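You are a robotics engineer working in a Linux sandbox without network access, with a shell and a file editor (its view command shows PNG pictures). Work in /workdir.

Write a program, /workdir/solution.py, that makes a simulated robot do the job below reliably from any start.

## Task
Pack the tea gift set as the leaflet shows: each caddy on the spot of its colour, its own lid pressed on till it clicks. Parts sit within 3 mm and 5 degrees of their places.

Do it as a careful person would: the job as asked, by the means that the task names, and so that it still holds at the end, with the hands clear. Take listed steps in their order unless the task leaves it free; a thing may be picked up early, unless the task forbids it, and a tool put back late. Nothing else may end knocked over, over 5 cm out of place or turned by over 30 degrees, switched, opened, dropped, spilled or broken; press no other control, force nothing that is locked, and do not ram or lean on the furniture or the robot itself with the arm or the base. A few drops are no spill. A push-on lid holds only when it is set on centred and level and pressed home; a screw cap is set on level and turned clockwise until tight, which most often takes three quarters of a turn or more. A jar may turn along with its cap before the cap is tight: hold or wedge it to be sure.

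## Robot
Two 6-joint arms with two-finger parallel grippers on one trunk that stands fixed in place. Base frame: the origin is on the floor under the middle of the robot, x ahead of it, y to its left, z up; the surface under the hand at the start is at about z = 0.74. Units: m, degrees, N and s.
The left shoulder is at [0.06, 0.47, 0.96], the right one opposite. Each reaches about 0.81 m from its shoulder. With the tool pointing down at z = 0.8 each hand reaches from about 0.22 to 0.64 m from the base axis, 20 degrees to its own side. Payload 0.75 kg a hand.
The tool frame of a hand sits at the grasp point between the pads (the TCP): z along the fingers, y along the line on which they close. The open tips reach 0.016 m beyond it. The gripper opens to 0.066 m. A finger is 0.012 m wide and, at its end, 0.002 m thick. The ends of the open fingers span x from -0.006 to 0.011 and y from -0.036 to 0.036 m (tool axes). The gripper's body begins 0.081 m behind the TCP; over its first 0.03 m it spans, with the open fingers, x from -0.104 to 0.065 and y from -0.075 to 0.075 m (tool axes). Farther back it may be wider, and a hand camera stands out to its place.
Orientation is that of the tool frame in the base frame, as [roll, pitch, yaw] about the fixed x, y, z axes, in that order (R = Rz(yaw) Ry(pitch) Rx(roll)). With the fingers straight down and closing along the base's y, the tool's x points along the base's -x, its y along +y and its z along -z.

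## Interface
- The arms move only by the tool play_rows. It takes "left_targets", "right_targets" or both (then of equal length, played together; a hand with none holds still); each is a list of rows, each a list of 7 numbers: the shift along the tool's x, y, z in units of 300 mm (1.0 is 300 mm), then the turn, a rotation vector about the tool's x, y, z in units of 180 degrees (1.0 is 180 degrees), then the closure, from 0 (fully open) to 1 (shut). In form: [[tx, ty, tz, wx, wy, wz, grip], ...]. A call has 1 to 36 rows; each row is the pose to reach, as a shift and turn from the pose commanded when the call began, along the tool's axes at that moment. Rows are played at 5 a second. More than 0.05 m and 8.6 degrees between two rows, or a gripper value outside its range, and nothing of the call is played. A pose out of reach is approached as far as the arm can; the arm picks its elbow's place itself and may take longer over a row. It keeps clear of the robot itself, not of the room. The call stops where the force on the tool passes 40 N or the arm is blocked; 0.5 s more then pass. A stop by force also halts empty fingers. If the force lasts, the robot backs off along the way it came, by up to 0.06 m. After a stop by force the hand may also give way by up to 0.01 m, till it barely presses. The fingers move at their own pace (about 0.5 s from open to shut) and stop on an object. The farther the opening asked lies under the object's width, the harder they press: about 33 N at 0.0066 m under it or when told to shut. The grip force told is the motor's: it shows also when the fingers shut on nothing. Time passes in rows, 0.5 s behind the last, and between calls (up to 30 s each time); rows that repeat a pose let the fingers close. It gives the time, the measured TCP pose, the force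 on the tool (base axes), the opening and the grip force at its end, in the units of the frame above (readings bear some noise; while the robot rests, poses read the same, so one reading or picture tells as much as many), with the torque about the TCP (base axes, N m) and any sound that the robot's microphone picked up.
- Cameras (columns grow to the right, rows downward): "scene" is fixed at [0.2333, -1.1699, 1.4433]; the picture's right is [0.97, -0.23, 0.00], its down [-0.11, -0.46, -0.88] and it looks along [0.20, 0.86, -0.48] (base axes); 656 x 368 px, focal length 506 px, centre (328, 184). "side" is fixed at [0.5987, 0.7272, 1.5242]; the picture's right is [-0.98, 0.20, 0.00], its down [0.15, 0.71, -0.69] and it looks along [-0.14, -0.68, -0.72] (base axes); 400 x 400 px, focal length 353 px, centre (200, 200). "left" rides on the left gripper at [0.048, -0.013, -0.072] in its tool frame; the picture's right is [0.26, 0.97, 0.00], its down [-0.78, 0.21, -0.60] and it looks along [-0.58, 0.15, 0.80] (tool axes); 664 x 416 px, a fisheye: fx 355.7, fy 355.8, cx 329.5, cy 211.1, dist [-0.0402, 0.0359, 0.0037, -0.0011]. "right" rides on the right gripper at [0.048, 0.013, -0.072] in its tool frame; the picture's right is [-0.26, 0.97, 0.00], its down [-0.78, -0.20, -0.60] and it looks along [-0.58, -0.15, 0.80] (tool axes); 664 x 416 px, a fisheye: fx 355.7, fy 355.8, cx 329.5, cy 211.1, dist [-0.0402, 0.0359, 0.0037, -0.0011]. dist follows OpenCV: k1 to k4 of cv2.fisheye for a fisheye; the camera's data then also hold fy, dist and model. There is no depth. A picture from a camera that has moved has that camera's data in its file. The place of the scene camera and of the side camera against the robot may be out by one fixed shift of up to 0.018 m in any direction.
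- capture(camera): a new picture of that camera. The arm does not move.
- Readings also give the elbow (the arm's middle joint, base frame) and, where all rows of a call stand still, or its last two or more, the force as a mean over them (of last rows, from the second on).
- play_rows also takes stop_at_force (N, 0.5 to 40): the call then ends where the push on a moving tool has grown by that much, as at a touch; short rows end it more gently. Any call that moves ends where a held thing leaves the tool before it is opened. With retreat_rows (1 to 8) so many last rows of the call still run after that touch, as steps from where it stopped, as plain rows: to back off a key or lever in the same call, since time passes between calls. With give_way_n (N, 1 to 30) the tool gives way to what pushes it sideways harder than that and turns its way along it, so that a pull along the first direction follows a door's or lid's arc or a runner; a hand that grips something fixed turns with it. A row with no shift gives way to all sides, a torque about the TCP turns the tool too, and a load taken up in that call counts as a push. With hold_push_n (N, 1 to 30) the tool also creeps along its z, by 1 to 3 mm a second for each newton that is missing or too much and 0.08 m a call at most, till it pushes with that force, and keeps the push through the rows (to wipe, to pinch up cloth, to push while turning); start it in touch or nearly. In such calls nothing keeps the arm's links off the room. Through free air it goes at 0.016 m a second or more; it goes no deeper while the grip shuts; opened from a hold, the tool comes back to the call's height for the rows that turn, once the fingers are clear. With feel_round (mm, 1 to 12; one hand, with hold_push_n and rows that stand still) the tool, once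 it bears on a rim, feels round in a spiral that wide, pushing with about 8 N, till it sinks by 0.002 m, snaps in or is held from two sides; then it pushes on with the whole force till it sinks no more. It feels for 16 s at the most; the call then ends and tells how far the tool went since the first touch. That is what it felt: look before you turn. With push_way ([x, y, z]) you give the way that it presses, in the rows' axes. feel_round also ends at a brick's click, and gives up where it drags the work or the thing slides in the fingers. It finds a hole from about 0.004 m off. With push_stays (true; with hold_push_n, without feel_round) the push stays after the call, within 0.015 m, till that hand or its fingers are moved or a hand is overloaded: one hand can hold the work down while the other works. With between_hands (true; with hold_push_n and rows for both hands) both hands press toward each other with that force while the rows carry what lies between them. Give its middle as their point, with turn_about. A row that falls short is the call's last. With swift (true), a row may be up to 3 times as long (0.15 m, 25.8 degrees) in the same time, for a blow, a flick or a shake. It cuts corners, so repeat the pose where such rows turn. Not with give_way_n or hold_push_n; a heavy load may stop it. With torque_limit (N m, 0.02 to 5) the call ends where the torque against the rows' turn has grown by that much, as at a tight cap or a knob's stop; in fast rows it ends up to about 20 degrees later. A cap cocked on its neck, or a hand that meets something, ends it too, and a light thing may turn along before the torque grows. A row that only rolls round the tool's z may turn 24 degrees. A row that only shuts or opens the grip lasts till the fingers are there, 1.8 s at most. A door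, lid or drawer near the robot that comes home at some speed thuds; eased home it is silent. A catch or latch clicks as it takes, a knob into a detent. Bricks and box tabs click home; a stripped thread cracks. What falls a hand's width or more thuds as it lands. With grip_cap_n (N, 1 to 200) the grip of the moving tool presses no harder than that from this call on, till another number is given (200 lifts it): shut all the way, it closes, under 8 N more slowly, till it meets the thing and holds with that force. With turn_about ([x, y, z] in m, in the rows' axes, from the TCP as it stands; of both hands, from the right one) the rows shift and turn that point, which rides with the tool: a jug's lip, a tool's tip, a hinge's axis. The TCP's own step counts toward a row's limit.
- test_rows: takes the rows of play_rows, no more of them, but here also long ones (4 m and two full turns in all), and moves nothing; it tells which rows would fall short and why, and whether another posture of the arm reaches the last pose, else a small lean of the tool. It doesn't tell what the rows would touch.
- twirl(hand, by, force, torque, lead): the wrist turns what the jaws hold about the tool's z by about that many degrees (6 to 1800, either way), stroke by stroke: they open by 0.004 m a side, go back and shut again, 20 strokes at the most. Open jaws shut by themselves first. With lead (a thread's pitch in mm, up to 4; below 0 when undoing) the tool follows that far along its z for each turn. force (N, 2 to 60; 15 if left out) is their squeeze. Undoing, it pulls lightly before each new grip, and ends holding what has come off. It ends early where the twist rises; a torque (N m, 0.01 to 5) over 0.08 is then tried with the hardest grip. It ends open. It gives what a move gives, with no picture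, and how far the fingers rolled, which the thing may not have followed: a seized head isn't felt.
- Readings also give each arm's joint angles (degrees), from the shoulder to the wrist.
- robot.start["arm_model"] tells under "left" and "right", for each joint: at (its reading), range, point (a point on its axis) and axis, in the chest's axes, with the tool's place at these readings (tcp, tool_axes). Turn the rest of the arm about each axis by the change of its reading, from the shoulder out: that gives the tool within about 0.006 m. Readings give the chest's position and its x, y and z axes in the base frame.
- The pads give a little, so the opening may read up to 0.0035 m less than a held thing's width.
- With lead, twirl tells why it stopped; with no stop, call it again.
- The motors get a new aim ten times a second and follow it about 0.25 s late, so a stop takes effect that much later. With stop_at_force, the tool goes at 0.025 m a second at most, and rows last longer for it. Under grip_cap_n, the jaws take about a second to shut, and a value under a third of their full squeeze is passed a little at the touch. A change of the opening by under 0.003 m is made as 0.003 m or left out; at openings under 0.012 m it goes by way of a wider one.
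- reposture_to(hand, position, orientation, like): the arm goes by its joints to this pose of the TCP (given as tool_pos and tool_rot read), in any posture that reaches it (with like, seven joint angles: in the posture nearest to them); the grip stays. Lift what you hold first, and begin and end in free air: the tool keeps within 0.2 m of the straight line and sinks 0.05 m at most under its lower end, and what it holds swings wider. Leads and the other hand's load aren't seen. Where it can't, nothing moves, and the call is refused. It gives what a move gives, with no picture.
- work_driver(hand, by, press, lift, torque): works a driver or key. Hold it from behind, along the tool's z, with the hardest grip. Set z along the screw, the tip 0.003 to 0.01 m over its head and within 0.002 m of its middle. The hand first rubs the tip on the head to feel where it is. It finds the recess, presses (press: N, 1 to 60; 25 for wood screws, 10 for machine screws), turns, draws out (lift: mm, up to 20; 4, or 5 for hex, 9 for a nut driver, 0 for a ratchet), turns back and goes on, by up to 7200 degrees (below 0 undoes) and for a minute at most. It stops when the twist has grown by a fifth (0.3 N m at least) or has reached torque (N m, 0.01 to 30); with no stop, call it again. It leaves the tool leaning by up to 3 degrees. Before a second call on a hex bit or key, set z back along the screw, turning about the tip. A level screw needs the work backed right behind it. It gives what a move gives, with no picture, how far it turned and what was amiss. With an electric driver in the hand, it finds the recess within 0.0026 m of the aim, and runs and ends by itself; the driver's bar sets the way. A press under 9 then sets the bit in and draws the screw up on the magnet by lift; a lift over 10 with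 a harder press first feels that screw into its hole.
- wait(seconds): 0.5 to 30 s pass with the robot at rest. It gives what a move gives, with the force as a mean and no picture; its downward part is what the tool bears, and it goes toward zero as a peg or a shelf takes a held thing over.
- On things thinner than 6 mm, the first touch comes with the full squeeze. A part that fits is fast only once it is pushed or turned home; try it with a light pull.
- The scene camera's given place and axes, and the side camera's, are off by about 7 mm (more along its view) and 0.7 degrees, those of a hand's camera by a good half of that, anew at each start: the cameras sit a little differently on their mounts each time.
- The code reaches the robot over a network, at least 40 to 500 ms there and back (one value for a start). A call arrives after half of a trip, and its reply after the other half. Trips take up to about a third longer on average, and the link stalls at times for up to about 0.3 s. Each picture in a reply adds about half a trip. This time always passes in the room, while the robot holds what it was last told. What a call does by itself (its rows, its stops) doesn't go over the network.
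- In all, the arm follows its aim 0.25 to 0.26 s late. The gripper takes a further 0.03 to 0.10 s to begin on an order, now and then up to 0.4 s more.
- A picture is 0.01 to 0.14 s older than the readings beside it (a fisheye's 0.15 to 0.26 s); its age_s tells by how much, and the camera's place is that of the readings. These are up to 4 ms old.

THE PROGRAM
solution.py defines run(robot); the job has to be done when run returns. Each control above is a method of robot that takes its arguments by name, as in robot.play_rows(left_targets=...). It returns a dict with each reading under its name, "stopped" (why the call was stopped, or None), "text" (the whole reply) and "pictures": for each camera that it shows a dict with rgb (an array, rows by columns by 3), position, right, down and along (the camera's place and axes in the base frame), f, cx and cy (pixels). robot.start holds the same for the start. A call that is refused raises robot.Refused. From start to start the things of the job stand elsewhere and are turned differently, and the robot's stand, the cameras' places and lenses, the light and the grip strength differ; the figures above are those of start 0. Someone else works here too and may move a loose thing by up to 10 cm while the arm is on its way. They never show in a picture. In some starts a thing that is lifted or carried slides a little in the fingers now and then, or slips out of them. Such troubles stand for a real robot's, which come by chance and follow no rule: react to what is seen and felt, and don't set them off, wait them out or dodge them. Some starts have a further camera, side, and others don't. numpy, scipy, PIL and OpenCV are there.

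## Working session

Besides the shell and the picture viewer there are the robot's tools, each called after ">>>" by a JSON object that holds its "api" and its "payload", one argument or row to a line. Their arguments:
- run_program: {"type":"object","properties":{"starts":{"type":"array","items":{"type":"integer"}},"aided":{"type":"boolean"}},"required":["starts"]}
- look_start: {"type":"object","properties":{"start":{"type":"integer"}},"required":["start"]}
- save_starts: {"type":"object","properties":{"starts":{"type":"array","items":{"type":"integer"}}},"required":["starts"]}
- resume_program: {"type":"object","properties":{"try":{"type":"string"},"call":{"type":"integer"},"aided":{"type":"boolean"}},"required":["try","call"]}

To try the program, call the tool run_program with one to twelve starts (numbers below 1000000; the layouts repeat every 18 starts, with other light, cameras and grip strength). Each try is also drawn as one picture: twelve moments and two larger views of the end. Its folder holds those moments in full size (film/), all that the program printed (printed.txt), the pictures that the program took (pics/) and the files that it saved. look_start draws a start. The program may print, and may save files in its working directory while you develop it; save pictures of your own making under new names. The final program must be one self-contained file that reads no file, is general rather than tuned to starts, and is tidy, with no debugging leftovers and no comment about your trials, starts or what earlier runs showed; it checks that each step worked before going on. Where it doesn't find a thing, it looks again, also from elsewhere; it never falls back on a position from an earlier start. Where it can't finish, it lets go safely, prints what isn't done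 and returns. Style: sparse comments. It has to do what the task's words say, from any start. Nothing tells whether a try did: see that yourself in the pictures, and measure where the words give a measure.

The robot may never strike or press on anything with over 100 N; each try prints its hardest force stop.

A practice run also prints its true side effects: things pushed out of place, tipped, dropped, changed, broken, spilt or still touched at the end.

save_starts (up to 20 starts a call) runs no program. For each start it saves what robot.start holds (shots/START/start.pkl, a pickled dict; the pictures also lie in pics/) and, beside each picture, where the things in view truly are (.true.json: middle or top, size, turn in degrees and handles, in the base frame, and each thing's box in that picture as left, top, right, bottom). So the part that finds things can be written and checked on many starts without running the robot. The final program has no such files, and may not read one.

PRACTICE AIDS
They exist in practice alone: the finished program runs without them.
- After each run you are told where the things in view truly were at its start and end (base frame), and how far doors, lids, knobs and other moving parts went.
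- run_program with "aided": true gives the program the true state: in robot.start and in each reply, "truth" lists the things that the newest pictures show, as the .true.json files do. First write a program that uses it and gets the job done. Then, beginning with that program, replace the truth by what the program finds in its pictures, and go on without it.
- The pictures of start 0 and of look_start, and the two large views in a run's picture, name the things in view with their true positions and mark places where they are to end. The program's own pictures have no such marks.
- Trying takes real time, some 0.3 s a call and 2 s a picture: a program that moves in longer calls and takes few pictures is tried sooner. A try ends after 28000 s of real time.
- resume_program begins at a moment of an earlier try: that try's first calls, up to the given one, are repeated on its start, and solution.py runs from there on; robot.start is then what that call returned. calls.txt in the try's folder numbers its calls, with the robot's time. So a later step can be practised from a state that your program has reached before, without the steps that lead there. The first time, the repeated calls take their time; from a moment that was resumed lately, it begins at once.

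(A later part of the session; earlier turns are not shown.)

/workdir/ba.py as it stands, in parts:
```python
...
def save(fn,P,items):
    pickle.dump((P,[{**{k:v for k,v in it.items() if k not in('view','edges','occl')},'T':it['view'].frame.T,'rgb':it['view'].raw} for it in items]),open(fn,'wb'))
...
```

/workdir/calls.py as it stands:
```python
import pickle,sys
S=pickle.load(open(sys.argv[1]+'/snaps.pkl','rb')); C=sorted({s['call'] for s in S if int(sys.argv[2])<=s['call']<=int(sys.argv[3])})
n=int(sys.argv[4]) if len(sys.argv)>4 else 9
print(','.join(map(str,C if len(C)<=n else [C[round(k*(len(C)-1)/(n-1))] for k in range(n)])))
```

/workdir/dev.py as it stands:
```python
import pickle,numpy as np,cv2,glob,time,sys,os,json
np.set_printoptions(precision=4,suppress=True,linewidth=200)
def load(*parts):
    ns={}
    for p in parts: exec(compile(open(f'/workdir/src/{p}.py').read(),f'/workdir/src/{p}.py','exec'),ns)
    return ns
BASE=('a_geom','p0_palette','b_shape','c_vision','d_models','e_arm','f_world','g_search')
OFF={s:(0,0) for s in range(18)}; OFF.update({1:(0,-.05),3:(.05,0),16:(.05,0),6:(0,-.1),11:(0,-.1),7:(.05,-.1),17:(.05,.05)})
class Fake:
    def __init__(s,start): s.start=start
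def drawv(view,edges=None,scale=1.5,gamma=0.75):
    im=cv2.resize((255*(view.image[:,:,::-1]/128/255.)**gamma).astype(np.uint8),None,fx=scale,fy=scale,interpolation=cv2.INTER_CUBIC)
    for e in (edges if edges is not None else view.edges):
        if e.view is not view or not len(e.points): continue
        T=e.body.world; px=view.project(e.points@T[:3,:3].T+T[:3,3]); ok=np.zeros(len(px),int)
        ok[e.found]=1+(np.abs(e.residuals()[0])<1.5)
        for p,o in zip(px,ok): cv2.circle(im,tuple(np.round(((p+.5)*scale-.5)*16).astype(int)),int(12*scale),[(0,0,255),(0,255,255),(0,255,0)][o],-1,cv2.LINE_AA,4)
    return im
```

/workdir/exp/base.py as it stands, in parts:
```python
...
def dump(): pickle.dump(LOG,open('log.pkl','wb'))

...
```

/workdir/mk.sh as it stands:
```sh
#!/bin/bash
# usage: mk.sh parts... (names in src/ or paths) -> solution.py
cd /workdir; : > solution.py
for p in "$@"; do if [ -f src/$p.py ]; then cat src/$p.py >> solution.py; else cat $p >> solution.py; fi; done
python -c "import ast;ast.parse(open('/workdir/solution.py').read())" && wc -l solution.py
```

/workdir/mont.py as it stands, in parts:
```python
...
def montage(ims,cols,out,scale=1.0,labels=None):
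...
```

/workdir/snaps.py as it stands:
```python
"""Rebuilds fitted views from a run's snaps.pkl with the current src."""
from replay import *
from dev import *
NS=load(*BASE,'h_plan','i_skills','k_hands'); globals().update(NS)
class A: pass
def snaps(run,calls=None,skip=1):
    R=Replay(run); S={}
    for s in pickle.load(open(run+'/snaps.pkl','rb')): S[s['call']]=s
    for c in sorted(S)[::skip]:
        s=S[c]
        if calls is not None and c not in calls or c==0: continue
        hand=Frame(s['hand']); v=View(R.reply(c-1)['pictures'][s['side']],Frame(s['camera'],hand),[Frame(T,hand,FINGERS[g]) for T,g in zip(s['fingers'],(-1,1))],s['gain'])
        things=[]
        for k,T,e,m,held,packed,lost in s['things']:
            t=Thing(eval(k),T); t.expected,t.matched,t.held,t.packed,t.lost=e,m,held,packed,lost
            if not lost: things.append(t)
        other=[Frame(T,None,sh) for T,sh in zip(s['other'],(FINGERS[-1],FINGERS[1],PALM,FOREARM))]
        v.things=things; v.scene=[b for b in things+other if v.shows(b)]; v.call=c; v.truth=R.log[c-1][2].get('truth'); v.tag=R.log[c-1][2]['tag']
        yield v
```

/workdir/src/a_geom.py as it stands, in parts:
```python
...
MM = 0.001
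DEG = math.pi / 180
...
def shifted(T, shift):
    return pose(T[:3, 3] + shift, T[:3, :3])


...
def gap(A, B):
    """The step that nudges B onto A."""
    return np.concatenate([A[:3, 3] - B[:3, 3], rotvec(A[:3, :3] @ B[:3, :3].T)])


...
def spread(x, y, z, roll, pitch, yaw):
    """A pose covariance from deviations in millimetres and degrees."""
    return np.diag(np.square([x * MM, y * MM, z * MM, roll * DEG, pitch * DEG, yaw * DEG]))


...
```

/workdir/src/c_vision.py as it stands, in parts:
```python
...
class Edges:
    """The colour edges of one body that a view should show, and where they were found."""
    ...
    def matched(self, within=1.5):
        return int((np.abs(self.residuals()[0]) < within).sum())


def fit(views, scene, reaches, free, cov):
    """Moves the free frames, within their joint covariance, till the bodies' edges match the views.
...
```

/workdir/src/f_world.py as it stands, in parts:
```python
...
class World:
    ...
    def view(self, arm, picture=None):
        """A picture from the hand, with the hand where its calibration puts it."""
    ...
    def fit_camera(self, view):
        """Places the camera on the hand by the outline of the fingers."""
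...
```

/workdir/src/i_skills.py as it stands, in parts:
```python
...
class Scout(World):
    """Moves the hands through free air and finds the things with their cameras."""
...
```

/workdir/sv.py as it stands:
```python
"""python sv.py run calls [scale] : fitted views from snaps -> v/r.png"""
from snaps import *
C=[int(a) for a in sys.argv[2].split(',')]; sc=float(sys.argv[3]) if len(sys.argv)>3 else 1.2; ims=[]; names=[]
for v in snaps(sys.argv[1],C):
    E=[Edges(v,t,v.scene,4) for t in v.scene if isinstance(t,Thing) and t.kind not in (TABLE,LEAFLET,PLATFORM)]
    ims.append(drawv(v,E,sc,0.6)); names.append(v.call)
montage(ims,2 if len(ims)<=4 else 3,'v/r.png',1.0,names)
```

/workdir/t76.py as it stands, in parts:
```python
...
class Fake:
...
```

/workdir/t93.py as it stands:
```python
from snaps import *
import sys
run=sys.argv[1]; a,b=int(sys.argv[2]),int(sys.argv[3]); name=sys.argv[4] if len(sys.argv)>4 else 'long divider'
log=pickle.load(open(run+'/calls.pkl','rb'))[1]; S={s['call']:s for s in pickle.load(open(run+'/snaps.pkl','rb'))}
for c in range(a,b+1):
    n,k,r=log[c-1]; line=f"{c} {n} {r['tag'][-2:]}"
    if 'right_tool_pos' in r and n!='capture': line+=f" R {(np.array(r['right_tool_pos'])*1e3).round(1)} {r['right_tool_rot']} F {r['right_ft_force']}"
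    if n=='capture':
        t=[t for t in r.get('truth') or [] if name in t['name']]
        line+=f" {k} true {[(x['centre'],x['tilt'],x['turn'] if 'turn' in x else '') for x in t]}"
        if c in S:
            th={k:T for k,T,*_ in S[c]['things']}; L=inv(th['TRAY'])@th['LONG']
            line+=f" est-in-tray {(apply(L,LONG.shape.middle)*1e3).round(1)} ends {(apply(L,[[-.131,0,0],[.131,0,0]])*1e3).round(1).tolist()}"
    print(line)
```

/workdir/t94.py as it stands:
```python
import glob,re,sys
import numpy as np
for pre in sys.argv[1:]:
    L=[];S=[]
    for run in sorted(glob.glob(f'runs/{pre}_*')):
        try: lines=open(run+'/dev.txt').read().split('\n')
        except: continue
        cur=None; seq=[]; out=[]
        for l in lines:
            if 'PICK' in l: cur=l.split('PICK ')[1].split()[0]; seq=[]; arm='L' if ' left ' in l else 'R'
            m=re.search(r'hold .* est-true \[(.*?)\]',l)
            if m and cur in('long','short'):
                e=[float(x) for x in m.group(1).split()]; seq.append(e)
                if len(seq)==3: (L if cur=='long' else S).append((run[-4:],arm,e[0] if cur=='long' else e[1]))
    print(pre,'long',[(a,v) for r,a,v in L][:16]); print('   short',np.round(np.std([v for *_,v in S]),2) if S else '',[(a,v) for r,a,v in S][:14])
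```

```bash
cd /workdir; export OMP_NUM_THREADS=1; python t94.py 037 | cut -c1-400; grep -c "doesn't go in" runs/037*/dev.txt | tr '\n' ' ' | sed 's/runs.037_start//g; s/.dev.txt//g'; echo; sed -n '/^\[5[0-9] /,/^\[73 /p' runs/037_start3312/dev.txt | cut -c1-150 | head -30;  python t93.py runs/037_start3312 59 72 | cut -c1-200; python sv.py runs/037_start3312 $(python calls.py runs/037_start3312 57 68 4) 1.0
```

```text
037 long [('R', 0.0), ('R', 0.3), ('R', -0.2), ('R', -0.5), ('R', -0.1), ('R', -1.8), ('R', -3.0), ('R', -3.0), ('R', -2.7), ('R', -3.4), ('R', -2.5), ('R', -3.9), ('R', -1.3), ('R', -0.2), ('R', 0.1), ('R', -0.1)]
   short 0.54 [('L', 0.4), ('R', -0.3), ('L', 0.0), ('L', 0.6), ('R', -0.7), ('R', -0.6), ('R', -0.4), ('L', 0.4), ('R', -0.4), ('R', 1.0), ('L', 1.0), ('R', 0.4), ('R', 0.6), ('R', 0.8)]
3221:0 3223:0 3227:0 3231:0 3233:0 3312:24 5040:0 5043:0 5046:0 5053:0 5055:0 5057:0 
[50 154s]  watch 97/99 moved [ 0. -0.  0. -0. -0.  0.] est-true [-0.  -0.5 -0.6] tilt 0.0/0
[52 158s]   settle 2 [ 0.9 -0. ] [ 0.3  0.1 -0.4]
[53 160s]   jaws -5 -> 2.2 33.1 [-1.3  3.3  0.4  0.3 -0.1  0.3]
[55 161s]  hold 0/0 moved [0. 0. 0. 0. 0. 0.] w 2.2 est-true [ 1.1  2.9 -1.4] tilt 0.5/0
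[58 180s]  vantage left long divider True [417.  41. 899.]
[60 180s]  hold 142/156 moved [ 0.   0.  -1.   0.   0.3 -0.1] w 2.2 est-true [-1.  -0.1  0.5] tilt 0.7/0
[61 184s]   settle 1 [ 0.8 -0.3] [-0.1 -0.4  0.2]
[63 184s]  hold 137/158 moved [-0.3 -0.1 -0.3  0.   0.1 -0. ] w 2.2 est-true [-1.8  0.4  1. ] tilt 0.5/1
[65 190s]   settle 2 [ 0.7 -0.6] [-0.2 -0.1 -0. ]
[67 190s]  hold 136/160 moved [-0.4 -0.1 -0.6  0.1  0.1  0. ] w 2.2 est-true [-1.9  0.1  1. ] tilt 0.3/1
[70 196s]  hold 138/156 moved [ 1.9  0.   1.8 -0.   2.8 -0. ] w 2.2 est-true [-2.6  0.2  1.7] tilt 2.7/2
[70 196s] TROUBLE the long divider doesn't go in
[71 200s]   settle 1 [2.  0.1] [-0.  -0.   0.3]
[74 214s]  vantage left long divider True [425.  65. 902.]
[76 214s]  hold 154/171 moved [ 0.2 -0.1  0.1  0.   0.4 -0. ] w 2.2 est-true [-2.3  0.3  1. ] tilt 0.4/1
[78 219s]   settle 2 [ 0.9 -0.3] [ 0.  -0.2  0.1]
[80 219s]  hold 150/166 moved [ 0.1 -0.1 -0.1  0.1  0.2 -0. ] w 2.2 est-true [-2.2  0.3  1.7] tilt 0.4/1
[83 224s]  hold 132/147 moved [ 4.1  0.1  2.9 -0.1  6.  -0.1] w 2.2 est-true [-2.2 -0.2  0.9] tilt 5.9/5
[83 224s] TROUBLE the long divider doesn't go in
[84 228s]   settle 1 [2.1 0.5] [-0.3 -0.2  0.3]
[87 243s]  vantage left long divider True [421.  31. 882.]
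[89 243s]  hold 132/142 moved [ 0.6 -0.   0.6 -0.1  0.1 -0. ] w 2.2 est-true [-2.1  0.4  0.5] tilt 0.5/0
[96 255s]   settle 7 [0.8 0.3] [0.2 0.1 0. ]
[98 255s]  hold 125/138 moved [-0.3 -0.1 -0.2 -0.  -0.1  0. ] w 2.2 est-true [-3.   0.1  0.7] tilt 0.4/1
[108 271s]   settle 10 [ 0.5 -1.3] [ 0.2 -0.3  0. ]
[110 271s]  hold 177/189 moved [ 0.2 -0.1  0.1  0.1  0.1  0. ] w 2.2 est-true [-2.5  0.4  0.6] tilt 0.4/1
[113 276s]  hold 137/157 moved [ 4.5 -0.   2.8 -0.   6.  -0.1] w 2.2 est-true [-1.6  0.4  0.6] tilt 6.1/6
[113 276s] TROUBLE the long divider doesn't go in
[114 282s]   settle 1 [0.8 0.7] [-0.2 -0.   0.1]
[114 282s] SET ASIDE long divider
59 capture ('carry', 'check_hold') {'camera': 'right'} true [([0.542, -0.024, 0.809], 0, '')] est-in-tray [-0.3 -3.8 59.6] ends [[-1.1, -134.8, 44.4], [0.2, 127.2, 43.1]]
60 capture ('carry', 'check_hold') {'camera': 'left'} true [([0.542, -0.024, 0.809], 0, '')] est-in-tray [ 1.  -4.1 60.5] ends [[0.7, -135.3, 46.0], [1.1, 126.7, 43.3]]
61 play_rows ('line_up', 'settle') R [544.7 -70.2 821.9] [179.7, 27.1, -86.0] F [1.1, 1.1, 1.3]
62 capture ('line_up', 'check_hold') {'camera': 'right'} true [([0.543, -0.02, 0.807], 1, '')] est-in-tray [ 0.7  0.2 58.6] ends [[1.2, -130.8, 42.9], [0.4, 131.2, 42.5]]
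63 capture ('line_up', 'check_hold') {'camera': 'left'} true [([0.543, -0.02, 0.807], 1, '')] est-in-tray [ 1.2  0.4 59. ] ends [[1.8, -130.6, 43.5], [0.9, 131.4, 42.8]]
64 play_rows ('line_up', 'settle') R [543.1 -70.4 821.4] [179.0, 27.0, -86.4] F [4.4, 3.3, -1.6]
65 play_rows ('line_up', 'settle') R [543.8 -70.3 821.2] [179.3, 27.0, -86.4] F [5.4, 3.0, -0.6]
66 capture ('line_up', 'check_hold') {'camera': 'right'} true [([0.542, -0.02, 0.807], 1, '')] est-in-tray [-0.2  0.1 58.3] ends [[-0.3, -131.0, 42.9], [-0.0, 131.0, 42.0]]
67 capture ('line_up', 'check_hold') {'camera': 'left'} true [([0.542, -0.02, 0.807], 1, '')] est-in-tray [ 0.1  0.1 59. ] ends [[0.0, -130.9, 43.7], [0.4, 131.1, 42.5]]
68 play_rows ('play_rows', 'place') R [544.4 -69.3 817.1] [179.8, 27.4, -86.2] F [-3.1, -2.7, 9.9]
69 capture ('place', 'check_hold') {'camera': 'right'} true [([0.543, -0.019, 0.801], 2, '')] est-in-tray [ 0.4  1.2 55.2] ends [[0.1, -129.7, 38.9], [1.0, 132.3, 39.8]]
70 capture ('place', 'check_hold') {'camera': 'left'} true [([0.543, -0.019, 0.8], 2, '')] est-in-tray [ 0.4  1.2 52.7] ends [[0.3, -130.4, 42.9], [1.0, 131.4, 30.8]]
71 play_rows ('recover', 'settle') R [543.7 -69.7 836.8] [179.9, 27.4, -85.8] F [2.6, 2.0, -2.1]
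72 play_rows ('travel', 'park') R [544.6 -69.4 839.7] [-179.8, 27.5, -85.7] F [1.0, 0.3, -2.4]
```

View /workdir/v/r.png

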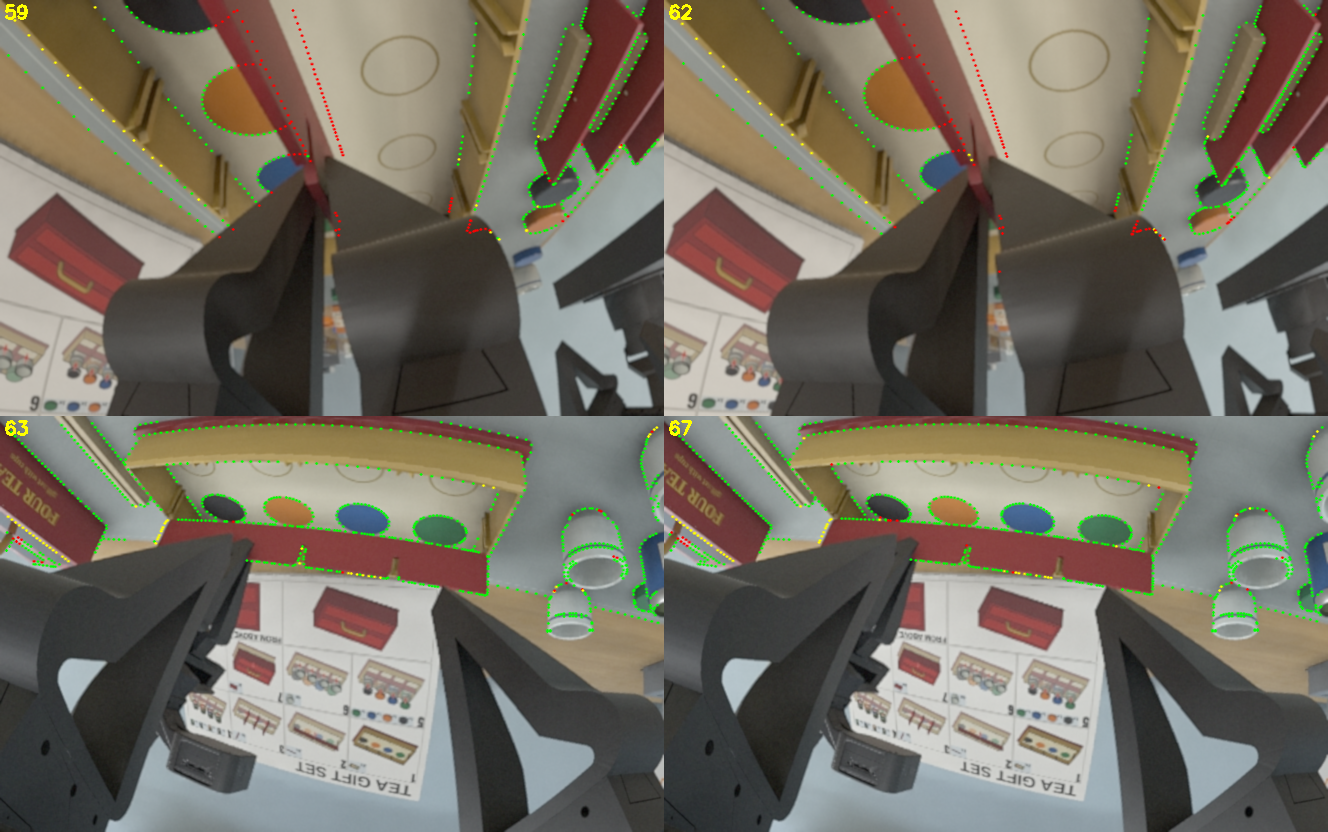

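```bash
cd /workdir; export OMP_NUM_THREADS=1; cat sv.py | head -40; cat replay.py | head -50; grep -l "fit_camera" t*.py
```

```text
"""python sv.py run calls [scale] : fitted views from snaps -> v/r.png"""
from snaps import *
C=[int(a) for a in sys.argv[2].split(',')]; sc=float(sys.argv[3]) if len(sys.argv)>3 else 1.2; ims=[]; names=[]
for v in snaps(sys.argv[1],C):
    E=[Edges(v,t,v.scene,4) for t in v.scene if isinstance(t,Thing) and t.kind not in (TABLE,LEAFLET,PLATFORM)]
    ims.append(drawv(v,E,sc,0.6)); names.append(v.call)
montage(ims,2 if len(ims)<=4 else 3,'v/r.png',1.0,names)
"""Replays a run's calls offline. own=True uses the run's own solution.py, else the current src."""
import pickle,glob,os,sys,re,numpy as np,cv2
from dev import drawv
from mont import montage
class End(BaseException): pass
def tag(name):
    f=sys._getframe(2); N=[]
    while f: N.append(f.f_code.co_name); f=f.f_back
    N=[n for n in N[::-1] if n in ('survey','search','pick','place','recover','inspect','watch','travel','settle','jaws','check_hold','carry','line_up','press','rest','release','withdraw','park','sync','sits','vantage','audit')]
    return (name,*N)
class Replay:
    class Refused(Exception): pass
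    def __init__(s,run,upto=10**9):
        s.start,s.log=pickle.load(open(run+'/calls.pkl','rb')); s.i=0; s.upto=upto; s.own=True; s.seen=[]; s.tags=[l[2].get('tag') for l in s.log]
        s.files={}; fs=sorted(f for f in glob.glob(run+'/pics/*.png') if not os.path.basename(f).startswith('000')); fs.sort(key=lambda f:int(os.path.basename(f).split('_')[0])); k=0
        for i,(n,kw,rep) in enumerate(s.log):
            for c in rep['pictures']: s.files[i,c]=fs[k]; k+=1
    def reply(s,i):
        n,kw,rep=s.log[i]
        return {**rep,'pictures':{c:{**p,'rgb':cv2.imread(s.files[i,c])[:,:,::-1].copy()} for c,p in rep['pictures'].items()}}
    def __getattr__(s,name):
        def call(**k):
            t=tag(name)
            if s.own: s.seen.append(t)
            elif s.i<len(s.log) and s.tags[s.i]!=t:
                same=[j for j in range(s.i-1,max(s.i-8,0),-1) if s.tags[j]==t]
                ahead=[j for j in range(s.i,min(s.i+14,len(s.log))) if s.tags[j]==t]
                if same and all(x[0]==t[0] or x[1:3]==t[1:3] for x in s.tags[same[0]:s.i]) and len({x[1:3] for x in s.tags[same[0]:s.i]})==1:
                    return s.reply(max(j for j in range(s.i) if s.log[j][0]==name))
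                if not ahead: print('DIVERGED at',s.i+1,t,s.tags[s.i]); raise End
                s.i=ahead[0]
            if s.i>=min(len(s.log),s.upto): raise End
            if s.log[s.i][0]!=name: print('DIVERGED at',s.i+1,name,s.log[s.i][0]); raise End
            s.i+=1; return s.reply(s.i-1)
        return call
def namespace(run,own=True,extra=('exp/log.py',)):
    ns={'NOFILE':1}
    if own: src=open(run+'/solution.py').read()
    else: src=''.join(open(f'/workdir/src/{p}.py').read() for p in open('/workdir/mkall.sh').read().split('mk.sh')[1].split('"')[0].split())+''.join(open('/workdir/'+e).read() for e in extra)
    cwd=os.getcwd(); os.chdir(run); open('/tmp/replayed.py','w').write(src)
    exec(compile(src,'/tmp/replayed.py','exec'),ns); os.chdir(cwd)
    return ns
def play(run,upto=10**9,own=True,draw=(),quiet=True,ns=None,hook=None,scale=1.5):
    ns=ns or namespace(run,own); R=Replay(run,upto); shots={}; box={}
    if not own:
        R.own=False
        if R.tags[0] is None:
            if not os.path.exists(run+'/tags.pkl'):
                n0=namespace(run); n0['say']=lambda *a:None; n0['print']=lambda *a:None; R0=Replay(run)
                try: n0['run'](R0)
t12.py
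t19.py
t23.py
t28.py
t44.py
t45.py
t76.py
```

```bash
cd /workdir; export OMP_NUM_THREADS=1; cat t76.py | head -40; cat > t95.py <<'E'
from snaps import *
ims=[]
for run in sys.argv[1:]:
    start=pickle.load(open(run+'/calls.pkl','rb'))[0]
    w=Scout(Fake(start))
    for a in w.arms:
        v=w.first_views[a]; w.fit_camera(v); E=[Edges(v,f,[],4) for f in v.fingers]
        g=gap(a.camera,a.mount); print(run,a.side,(g[:3]/MM).round(1),(g[3:]/DEG).round(2),[(e.matched(1),e.expected) for e in E],v.gain.round(2))
        ims.append(drawv(v,E,1.0,0.6))
montage(ims,2,'v/r.png',1.0)
E
python t95.py runs/037_start3312 runs/037_start5040
```

```text
"""first balance and first tray sighting on all recorded runs"""
from snaps import *
class Fake:
    def __init__(s,start): s.start=start
done=set()
for run in sorted(glob.glob('runs/0[123]*_start*'))[::-1]:
    st=run.split('start')[1]
    if st in done or not os.path.exists(run+'/snaps.pkl') or not os.path.exists(run+'/calls.pkl'): continue
    R=Replay(run)
    if len(R.log)<30 or R.start.get('time',0)>0: continue
    done.add(st)
    S=pickle.load(open(run+'/snaps.pkl','rb'))
    w=Scout(Fake(R.start)); arm=w.arms[0]
    g0=[a.gain for a in w.arms]
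    w.fit_camera(w.first_views[arm])
    i=next(i for i,l in enumerate(R.log) if l[0]=='capture')
    if 'left' not in R.log[i][2]['pictures']: continue
    arm.read(R.log[i-1][2])
    v=w.view(arm,R.reply(i)['pictures']['left']); v.weigh()
    F=sightings(w,TRAY,[v],1,(0.35,-0.4),(0.8,0.35))
    fin=[np.median([s['gain'] for s in S if s['side']==sd][3:] or [np.ones(3)],0) for sd in('left','right')]
    def t(g,f): r=np.log(g/f); return f'{r.mean():5.2f} {r[0]-r[1]:5.2f} {r[2]-(r[0]+r[1])/2:5.2f}'
    print(run[5:],int(st)%18,'gain',fin[0].round(2),'| first L',t(g0[0],fin[0]),'R',t(g0[1],fin[1]),'| view',t(v.gain,fin[0]),F and ((F[0][:3,3]*1e3).round(),round(heading(F[0][:,0]))),flush=True)
runs/037_start3312 left [ 3.  -2.5 -6.8] [ 0.16  0.2  -0.12] [(42, 47), (47, 48)] [0.87 0.83 0.82]
runs/037_start3312 right [ 5.7 -1.3  0.7] [ 0.13  0.21 -1.08] [(47, 48), (37, 47)] [1.13 1.12 1.18]
runs/037_start5040 left [ 1.1 -2.6 -6.7] [ 0.24 -0.02 -0.01] [(46, 47), (44, 47)] [1.15 1.06 1.05]
runs/037_start5040 right [ 7.1 -0.2 -8.5] [0.23 0.05 0.08] [(44, 48), (47, 47)] [1.28 1.24 1.27]
```

View /workdir/v/r.png

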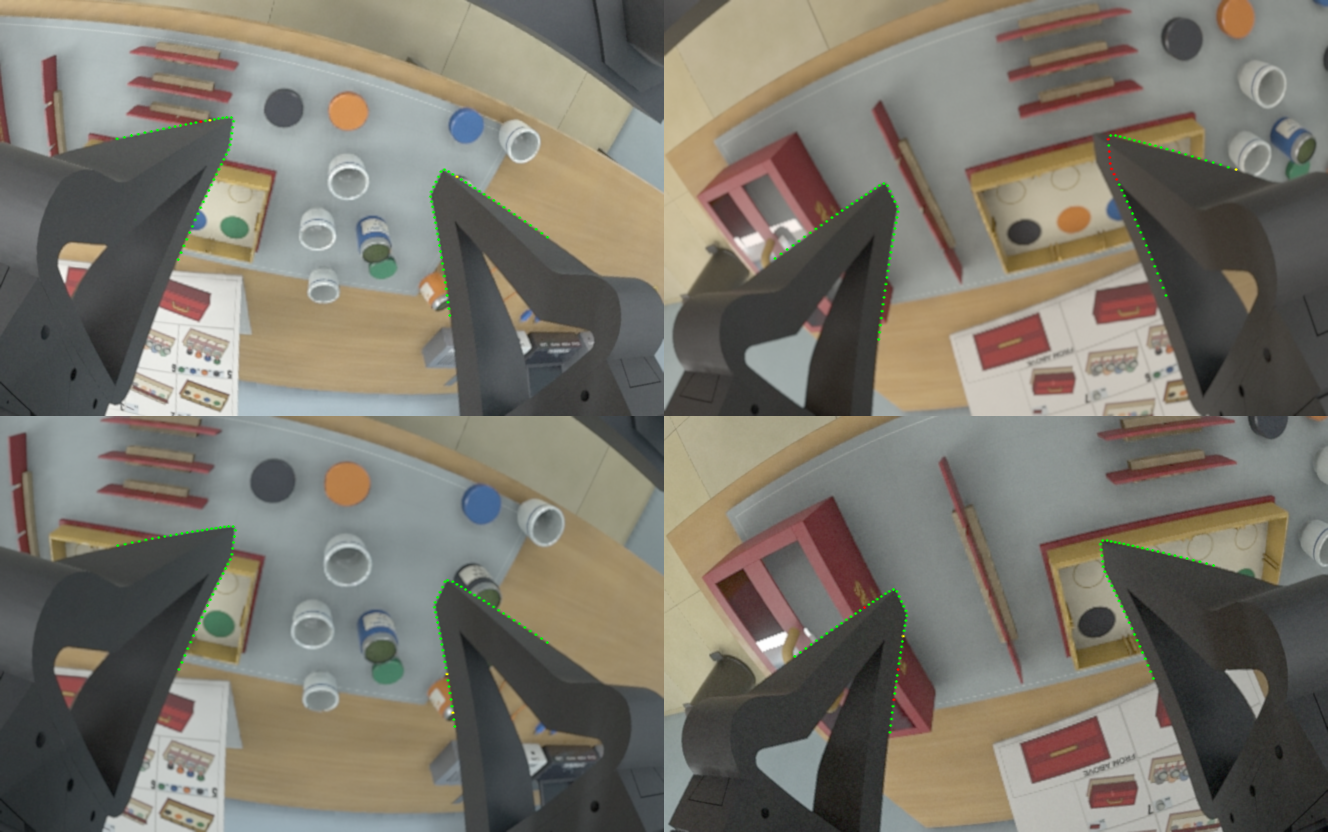

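```bash
cd /workdir; export OMP_NUM_THREADS=1; cat > t96.py <<'E'
from snaps import *
import time
# collect start pictures
S={}
if os.path.exists('starts.pkl'): S=pickle.load(open('starts.pkl','rb'))
for run in sorted(glob.glob('runs/0*_start*'))[::-1]:
    st=int(run.split('start')[1])
    if st in S or not os.path.exists(run+'/calls.pkl'): continue
    s=pickle.load(open(run+'/calls.pkl','rb'))[0]
    if s.get('time',0)>0 or 'left' not in s['pictures']: continue
    s=dict(s); s['pictures']={c:s['pictures'][c] for c in ('left','right')}; S[st]=s
for f in glob.glob('shots/*/start.pkl'):
    st=int(f.split('/')[1])
    if st not in S: s=pickle.load(open(f,'rb')); s['pictures']={c:s['pictures'][c] for c in ('left','right')}; S[st]=s
pickle.dump(S,open('starts.pkl','wb')); print(len(S))
R=[];t=time.time()
for st,s in sorted(S.items()):
    w=Scout(Fake(s))
    for a in w.arms:
        v=w.first_views[a]; w.fit_camera(v); E=[Edges(v,f,[],4) for f in v.fingers]; g=gap(a.camera,a.mount)
        R.append((st,a.sign,*(g[:3]/MM),*(g[3:]/DEG),sum(e.matched(1) for e in E),sum(e.expected for e in E)))
R=np.array(R); np.save('camfit.npy',R); np.set_printoptions(precision=2,suppress=True,linewidth=160); print(time.time()-t)
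for s in (1,-1): X=R[R[:,1]==s]; print(s,X[:,2:].mean(0),X[:,2:].std(0))
print(R[np.argsort(R[:,8]/R[:,9])[:14]])
print(R[np.argsort(-np.abs(R[:,5:8]).max(1))[:8]])
E
python t96.py
```

```text
182
263.59973216056824
1 [ 0.77 -0.13 -0.72 -0.02 -0.04 -0.06 92.42 95.4 ] [3.49 2.34 4.17 0.16 0.18 0.2  2.17 0.8 ]
-1 [ 0.37 -0.29 -0.34 -0.01 -0.04  0.09 91.76 95.3 ] [3.24 2.32 4.29 0.16 0.17 0.24 3.09 0.89]
[[  59.     -1.     -4.94    1.82    0.16   -0.13   -0.25    1.13   68.     95.  ]
 [2007.     -1.     -2.85   -1.25   12.72    0.16   -0.44   -0.98   75.     95.  ]
 [3312.     -1.      5.69   -1.28    0.68    0.13    0.21   -1.08   84.     95.  ]
 [  72.      1.      4.4    -3.49   -5.35    0.11    0.05    0.1    85.     95.  ]
 [5054.      1.     -3.07   -3.49   -1.38    0.22   -0.34   -0.08   85.     94.  ]
 [5057.     -1.      1.88    1.77   -5.85    0.05   -0.05    0.09   86.     95.  ]
 [3112.     -1.      3.44    0.74   -9.73    0.1     0.07   -0.08   85.     93.  ]
 [3102.     -1.      8.09    3.32   -6.59   -0.03    0.15    0.13   86.     94.  ]
 [ 213.     -1.      5.1     7.31   -0.32   -0.31   -0.02    0.37   87.     95.  ]
 [ 217.     -1.     -1.72   -3.22    3.47    0.13   -0.31   -0.02   88.     96.  ]
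 [  55.     -1.      2.01   -2.22    2.06    0.03    0.08    0.17   88.     96.  ]
 [   6.      1.      5.74    1.09   -2.57    0.16    0.03   -0.54   88.     96.  ]
 [3206.      1.      0.8    -1.22   -1.7     0.05   -0.15   -0.28   88.     96.  ]
 [  52.     -1.     -1.73    1.62    5.04    0.23   -0.15   -0.01   87.     94.  ]]
[[  59.     -1.     -4.94    1.82    0.16   -0.13   -0.25    1.13   68.     95.  ]
 [3312.     -1.      5.69   -1.28    0.68    0.13    0.21   -1.08   84.     95.  ]
 [2007.     -1.     -2.85   -1.25   12.72    0.16   -0.44   -0.98   75.     95.  ]
 [5061.     -1.      2.99    1.21   -5.45   -0.5     0.13    0.62   94.     95.  ]
 [5047.      1.      2.12   -0.35   -6.54    0.24   -0.02   -0.59   90.     94.  ]
 [  60.     -1.     -2.42    1.1    -5.25   -0.13   -0.04    0.58   88.     93.  ]
 [5054.     -1.      4.62    1.     -3.81   -0.26   -0.17    0.58   89.     94.  ]
 [  47.     -1.      0.52    0.93   -0.58   -0.14   -0.32    0.56   94.     96.  ]]
```

```bash
cd /workdir; export OMP_NUM_THREADS=1; cat > t97.py <<'E'
from snaps import *
S=pickle.load(open('starts.pkl','rb')); ims=[]
for st,k in ((59,1),(2007,1),(3312,1),(72,0),(5054,0),(5057,1)):
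    w=Scout(Fake(S[st])); a=w.arms[k]; view=w.first_views[a]; F=[]
    for shift in itertools.product((0,-6*MM,6*MM),repeat=3):
        view.frame.T=shifted(a.mount,shift)
        edges,_=fit([view],[],dict.fromkeys(view.fingers,40),[view.frame],spread(4,4,4,.35,.35,.35))
        F.append((sum(e.matched(1) for e in edges),view.frame.T))
    print(st,[f[0] for f in F]); m,T=max(F,key=lambda f:f[0]); g=gap(T,a.mount); print('   ',(g[:3]/MM).round(1),(g[3:]/DEG).round(2))
    view.frame.T=T; ims.append(drawv(view,[Edges(view,f,[],4) for f in view.fingers],.7,0.6))
montage(ims,3,'v/r.png',1.0)
E
python t97.py; cat src/p0_palette.py | head -30; sed -n 1,58p src/c_vision.py
```

```text
59 [69, 83, 70, 60, 60, 61, 69, 74, 69, 69, 85, 70, 61, 61, 60, 69, 68, 69, 45, 74, 44, 69, 70, 41, 45, 46, 43]
    [-4.8  0.9 -1. ] [-0.21 -0.24  0.43]
2007 [59, 74, 61, 45, 30, 45, 72, 93, 69, 75, 75, 58, 53, 27, 48, 75, 92, 75, 58, 45, 61, 42, 41, 43, 67, 79, 41]
    [-1.1  2.9  6.2] [ 0.12 -0.46  0.2 ]
3312 [84, 84, 84, 84, 84, 84, 63, 91, 63, 63, 25, 64, 43, 46, 45, 20, 17, 59, 84, 84, 84, 84, 84, 84, 91, 84, 84]
    [ 7.6  2.7 -6.2] [-0.05  0.29  0.14]
72 [85, 85, 86, 85, 85, 86, 85, 70, 70, 66, 28, 86, 64, 62, 64, 29, 28, 72, 85, 85, 85, 85, 85, 86, 85, 85, 85]
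    [ 4.4 -3.5 -5.3] [0.12 0.01 0.11]
5054 [85, 86, 76, 85, 85, 44, 85, 85, 85, 85, 85, 85, 85, 86, 85, 73, 85, 72, 46, 86, 41, 44, 88, 46, 73, 36, 23]
    [-3.1 -3.5 -1.4] [ 0.23 -0.34 -0.07]
5057 [86, 86, 72, 62, 82, 65, 87, 86, 73, 81, 31, 81, 34, 20, 80, 86, 86, 61, 78, 77, 72, 62, 63, 64, 75, 77, 45]
    [ 1.9  1.8 -5.8] [ 0.08 -0.05  0.12]


# Usual colour of each surface, and how far its three tones may stray.
PALETTE = {
    "any": (90, 90, 90, 9.0, 9.0, 9.0),
    "hidden": (30, 30, 30, 9.0, 9.0, 9.0),
    "finger": (28, 27, 25, 0.35, 0.08, 0.11),
    "mat": (101, 104, 102, 0.28, 0.06, 0.07),
    "table": (127, 95, 58, 0.30, 0.08, 0.16),
    "holder": (79, 65, 47, 0.38, 0.08, 0.10),
    "cream": (170, 158, 133, 0.32, 0.06, 0.08),
    "gold": (114, 86, 37, 0.35, 0.08, 0.17),
    "red": (77, 28, 27, 0.45, 0.23, 0.14),
    "green": (35, 72, 46, 0.30, 0.19, 0.11),
    "blue": (33, 56, 98, 0.30, 0.16, 0.21),
    "orange": (152, 78, 34, 0.28, 0.10, 0.23),
    "black": (29, 28, 29, 0.35, 0.07, 0.09),
    "label": (125, 118, 100, 0.30, 0.09, 0.11),
    "tin": (90, 86, 79, 0.38, 0.10, 0.16),
    "lining": (45, 45, 42, 0.50, 0.10, 0.14),
    "tea": (34, 39, 24, 0.35, 0.08, 0.14),
    "china": (124, 126, 122, 0.30, 0.05, 0.08),
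    "rim": (166, 168, 169, 0.25, 0.05, 0.07),
    "bowl": (80, 83, 80, 0.32, 0.05, 0.07),
    "stripe": (64, 74, 96, 0.35, 0.11, 0.19),
}
COLOURS = ("green", "blue", "orange", "black")
MIXTURES = {"spot": COLOURS, "mouth": ("lining", "tea"), **{colour + " side": (colour, "label") for colour in COLOURS}}


# ---------------------------------------------------------------- pictures and model fitting

def tones(rgb):
    """Log brightness and two log colour ratios."""
    v = np.log(np.maximum(rgb, 0) + 10.0)
    return np.stack([v.mean(-1), v[..., 0] - v[..., 1], v[..., 2] - (v[..., 0] + v[..., 1]) / 2], -1)


DARK = 36
MATERIAL = {name: k for k, name in enumerate([*PALETTE, *MIXTURES])}
SHADES = np.array([np.resize([MATERIAL[n] for n in MIXTURES.get(name, [name])], 4) for name in MATERIAL])
USUAL = np.array([p[:3] for p in PALETTE.values()], float)
TONE = tones(USUAL)
TONE_WIDTH = np.array([p[3:] for p in PALETTE.values()], float)


def misfit(tone, material, shaded=False):
    off = (tone[..., None, :] - TONE[SHADES[material]]) / TONE_WIDTH[SHADES[material]]
    if shaded:
        off[..., 0] = np.maximum(off[..., 0], -1.5)
    return np.square(off).sum(-1).min(-1)


class Frame:
    """A pose within a parent frame, perhaps with a solid shape."""

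    def __init__(self, T, parent=None, shape=None):
        self.T, self.parent, self.shape = T, parent, shape

    @property
    def world(self):
        return self.T if self.parent is None else self.parent.world @ self.T

    def within(self, other):
        return self is other or (self.parent is not None and self.parent.within(other))


class View:
    """One fisheye picture, the frame of the camera that took it, and the fingers in front of it."""

    def __init__(self, picture, frame, fingers, gain):
        self.frame, self.fingers = frame, fingers
        self.focal = np.array([picture["f"], picture.get("fy", picture["f"])])
        self.centre = np.array([picture["cx"], picture["cy"]]) - 0.5
        self.dist = np.asarray(picture.get("dist", np.zeros(4)), float)
        light = cv2.GaussianBlur(np.square(picture["rgb"], dtype=np.float32), (0, 0), 0.6)
        self.image = np.uint16(128 * np.sqrt(light))
        self.size, self.gain = np.array(light.shape[1::-1]), gain

    def moved(self, hand):
        """The same camera and fingers with the hand at another pose."""
        view, hand = copy.copy(self), Frame(hand)
        view.frame = Frame(self.frame.T, hand)
        view.fingers = [Frame(finger.T, hand, finger.shape) for finger in self.fingers]
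        return view
```

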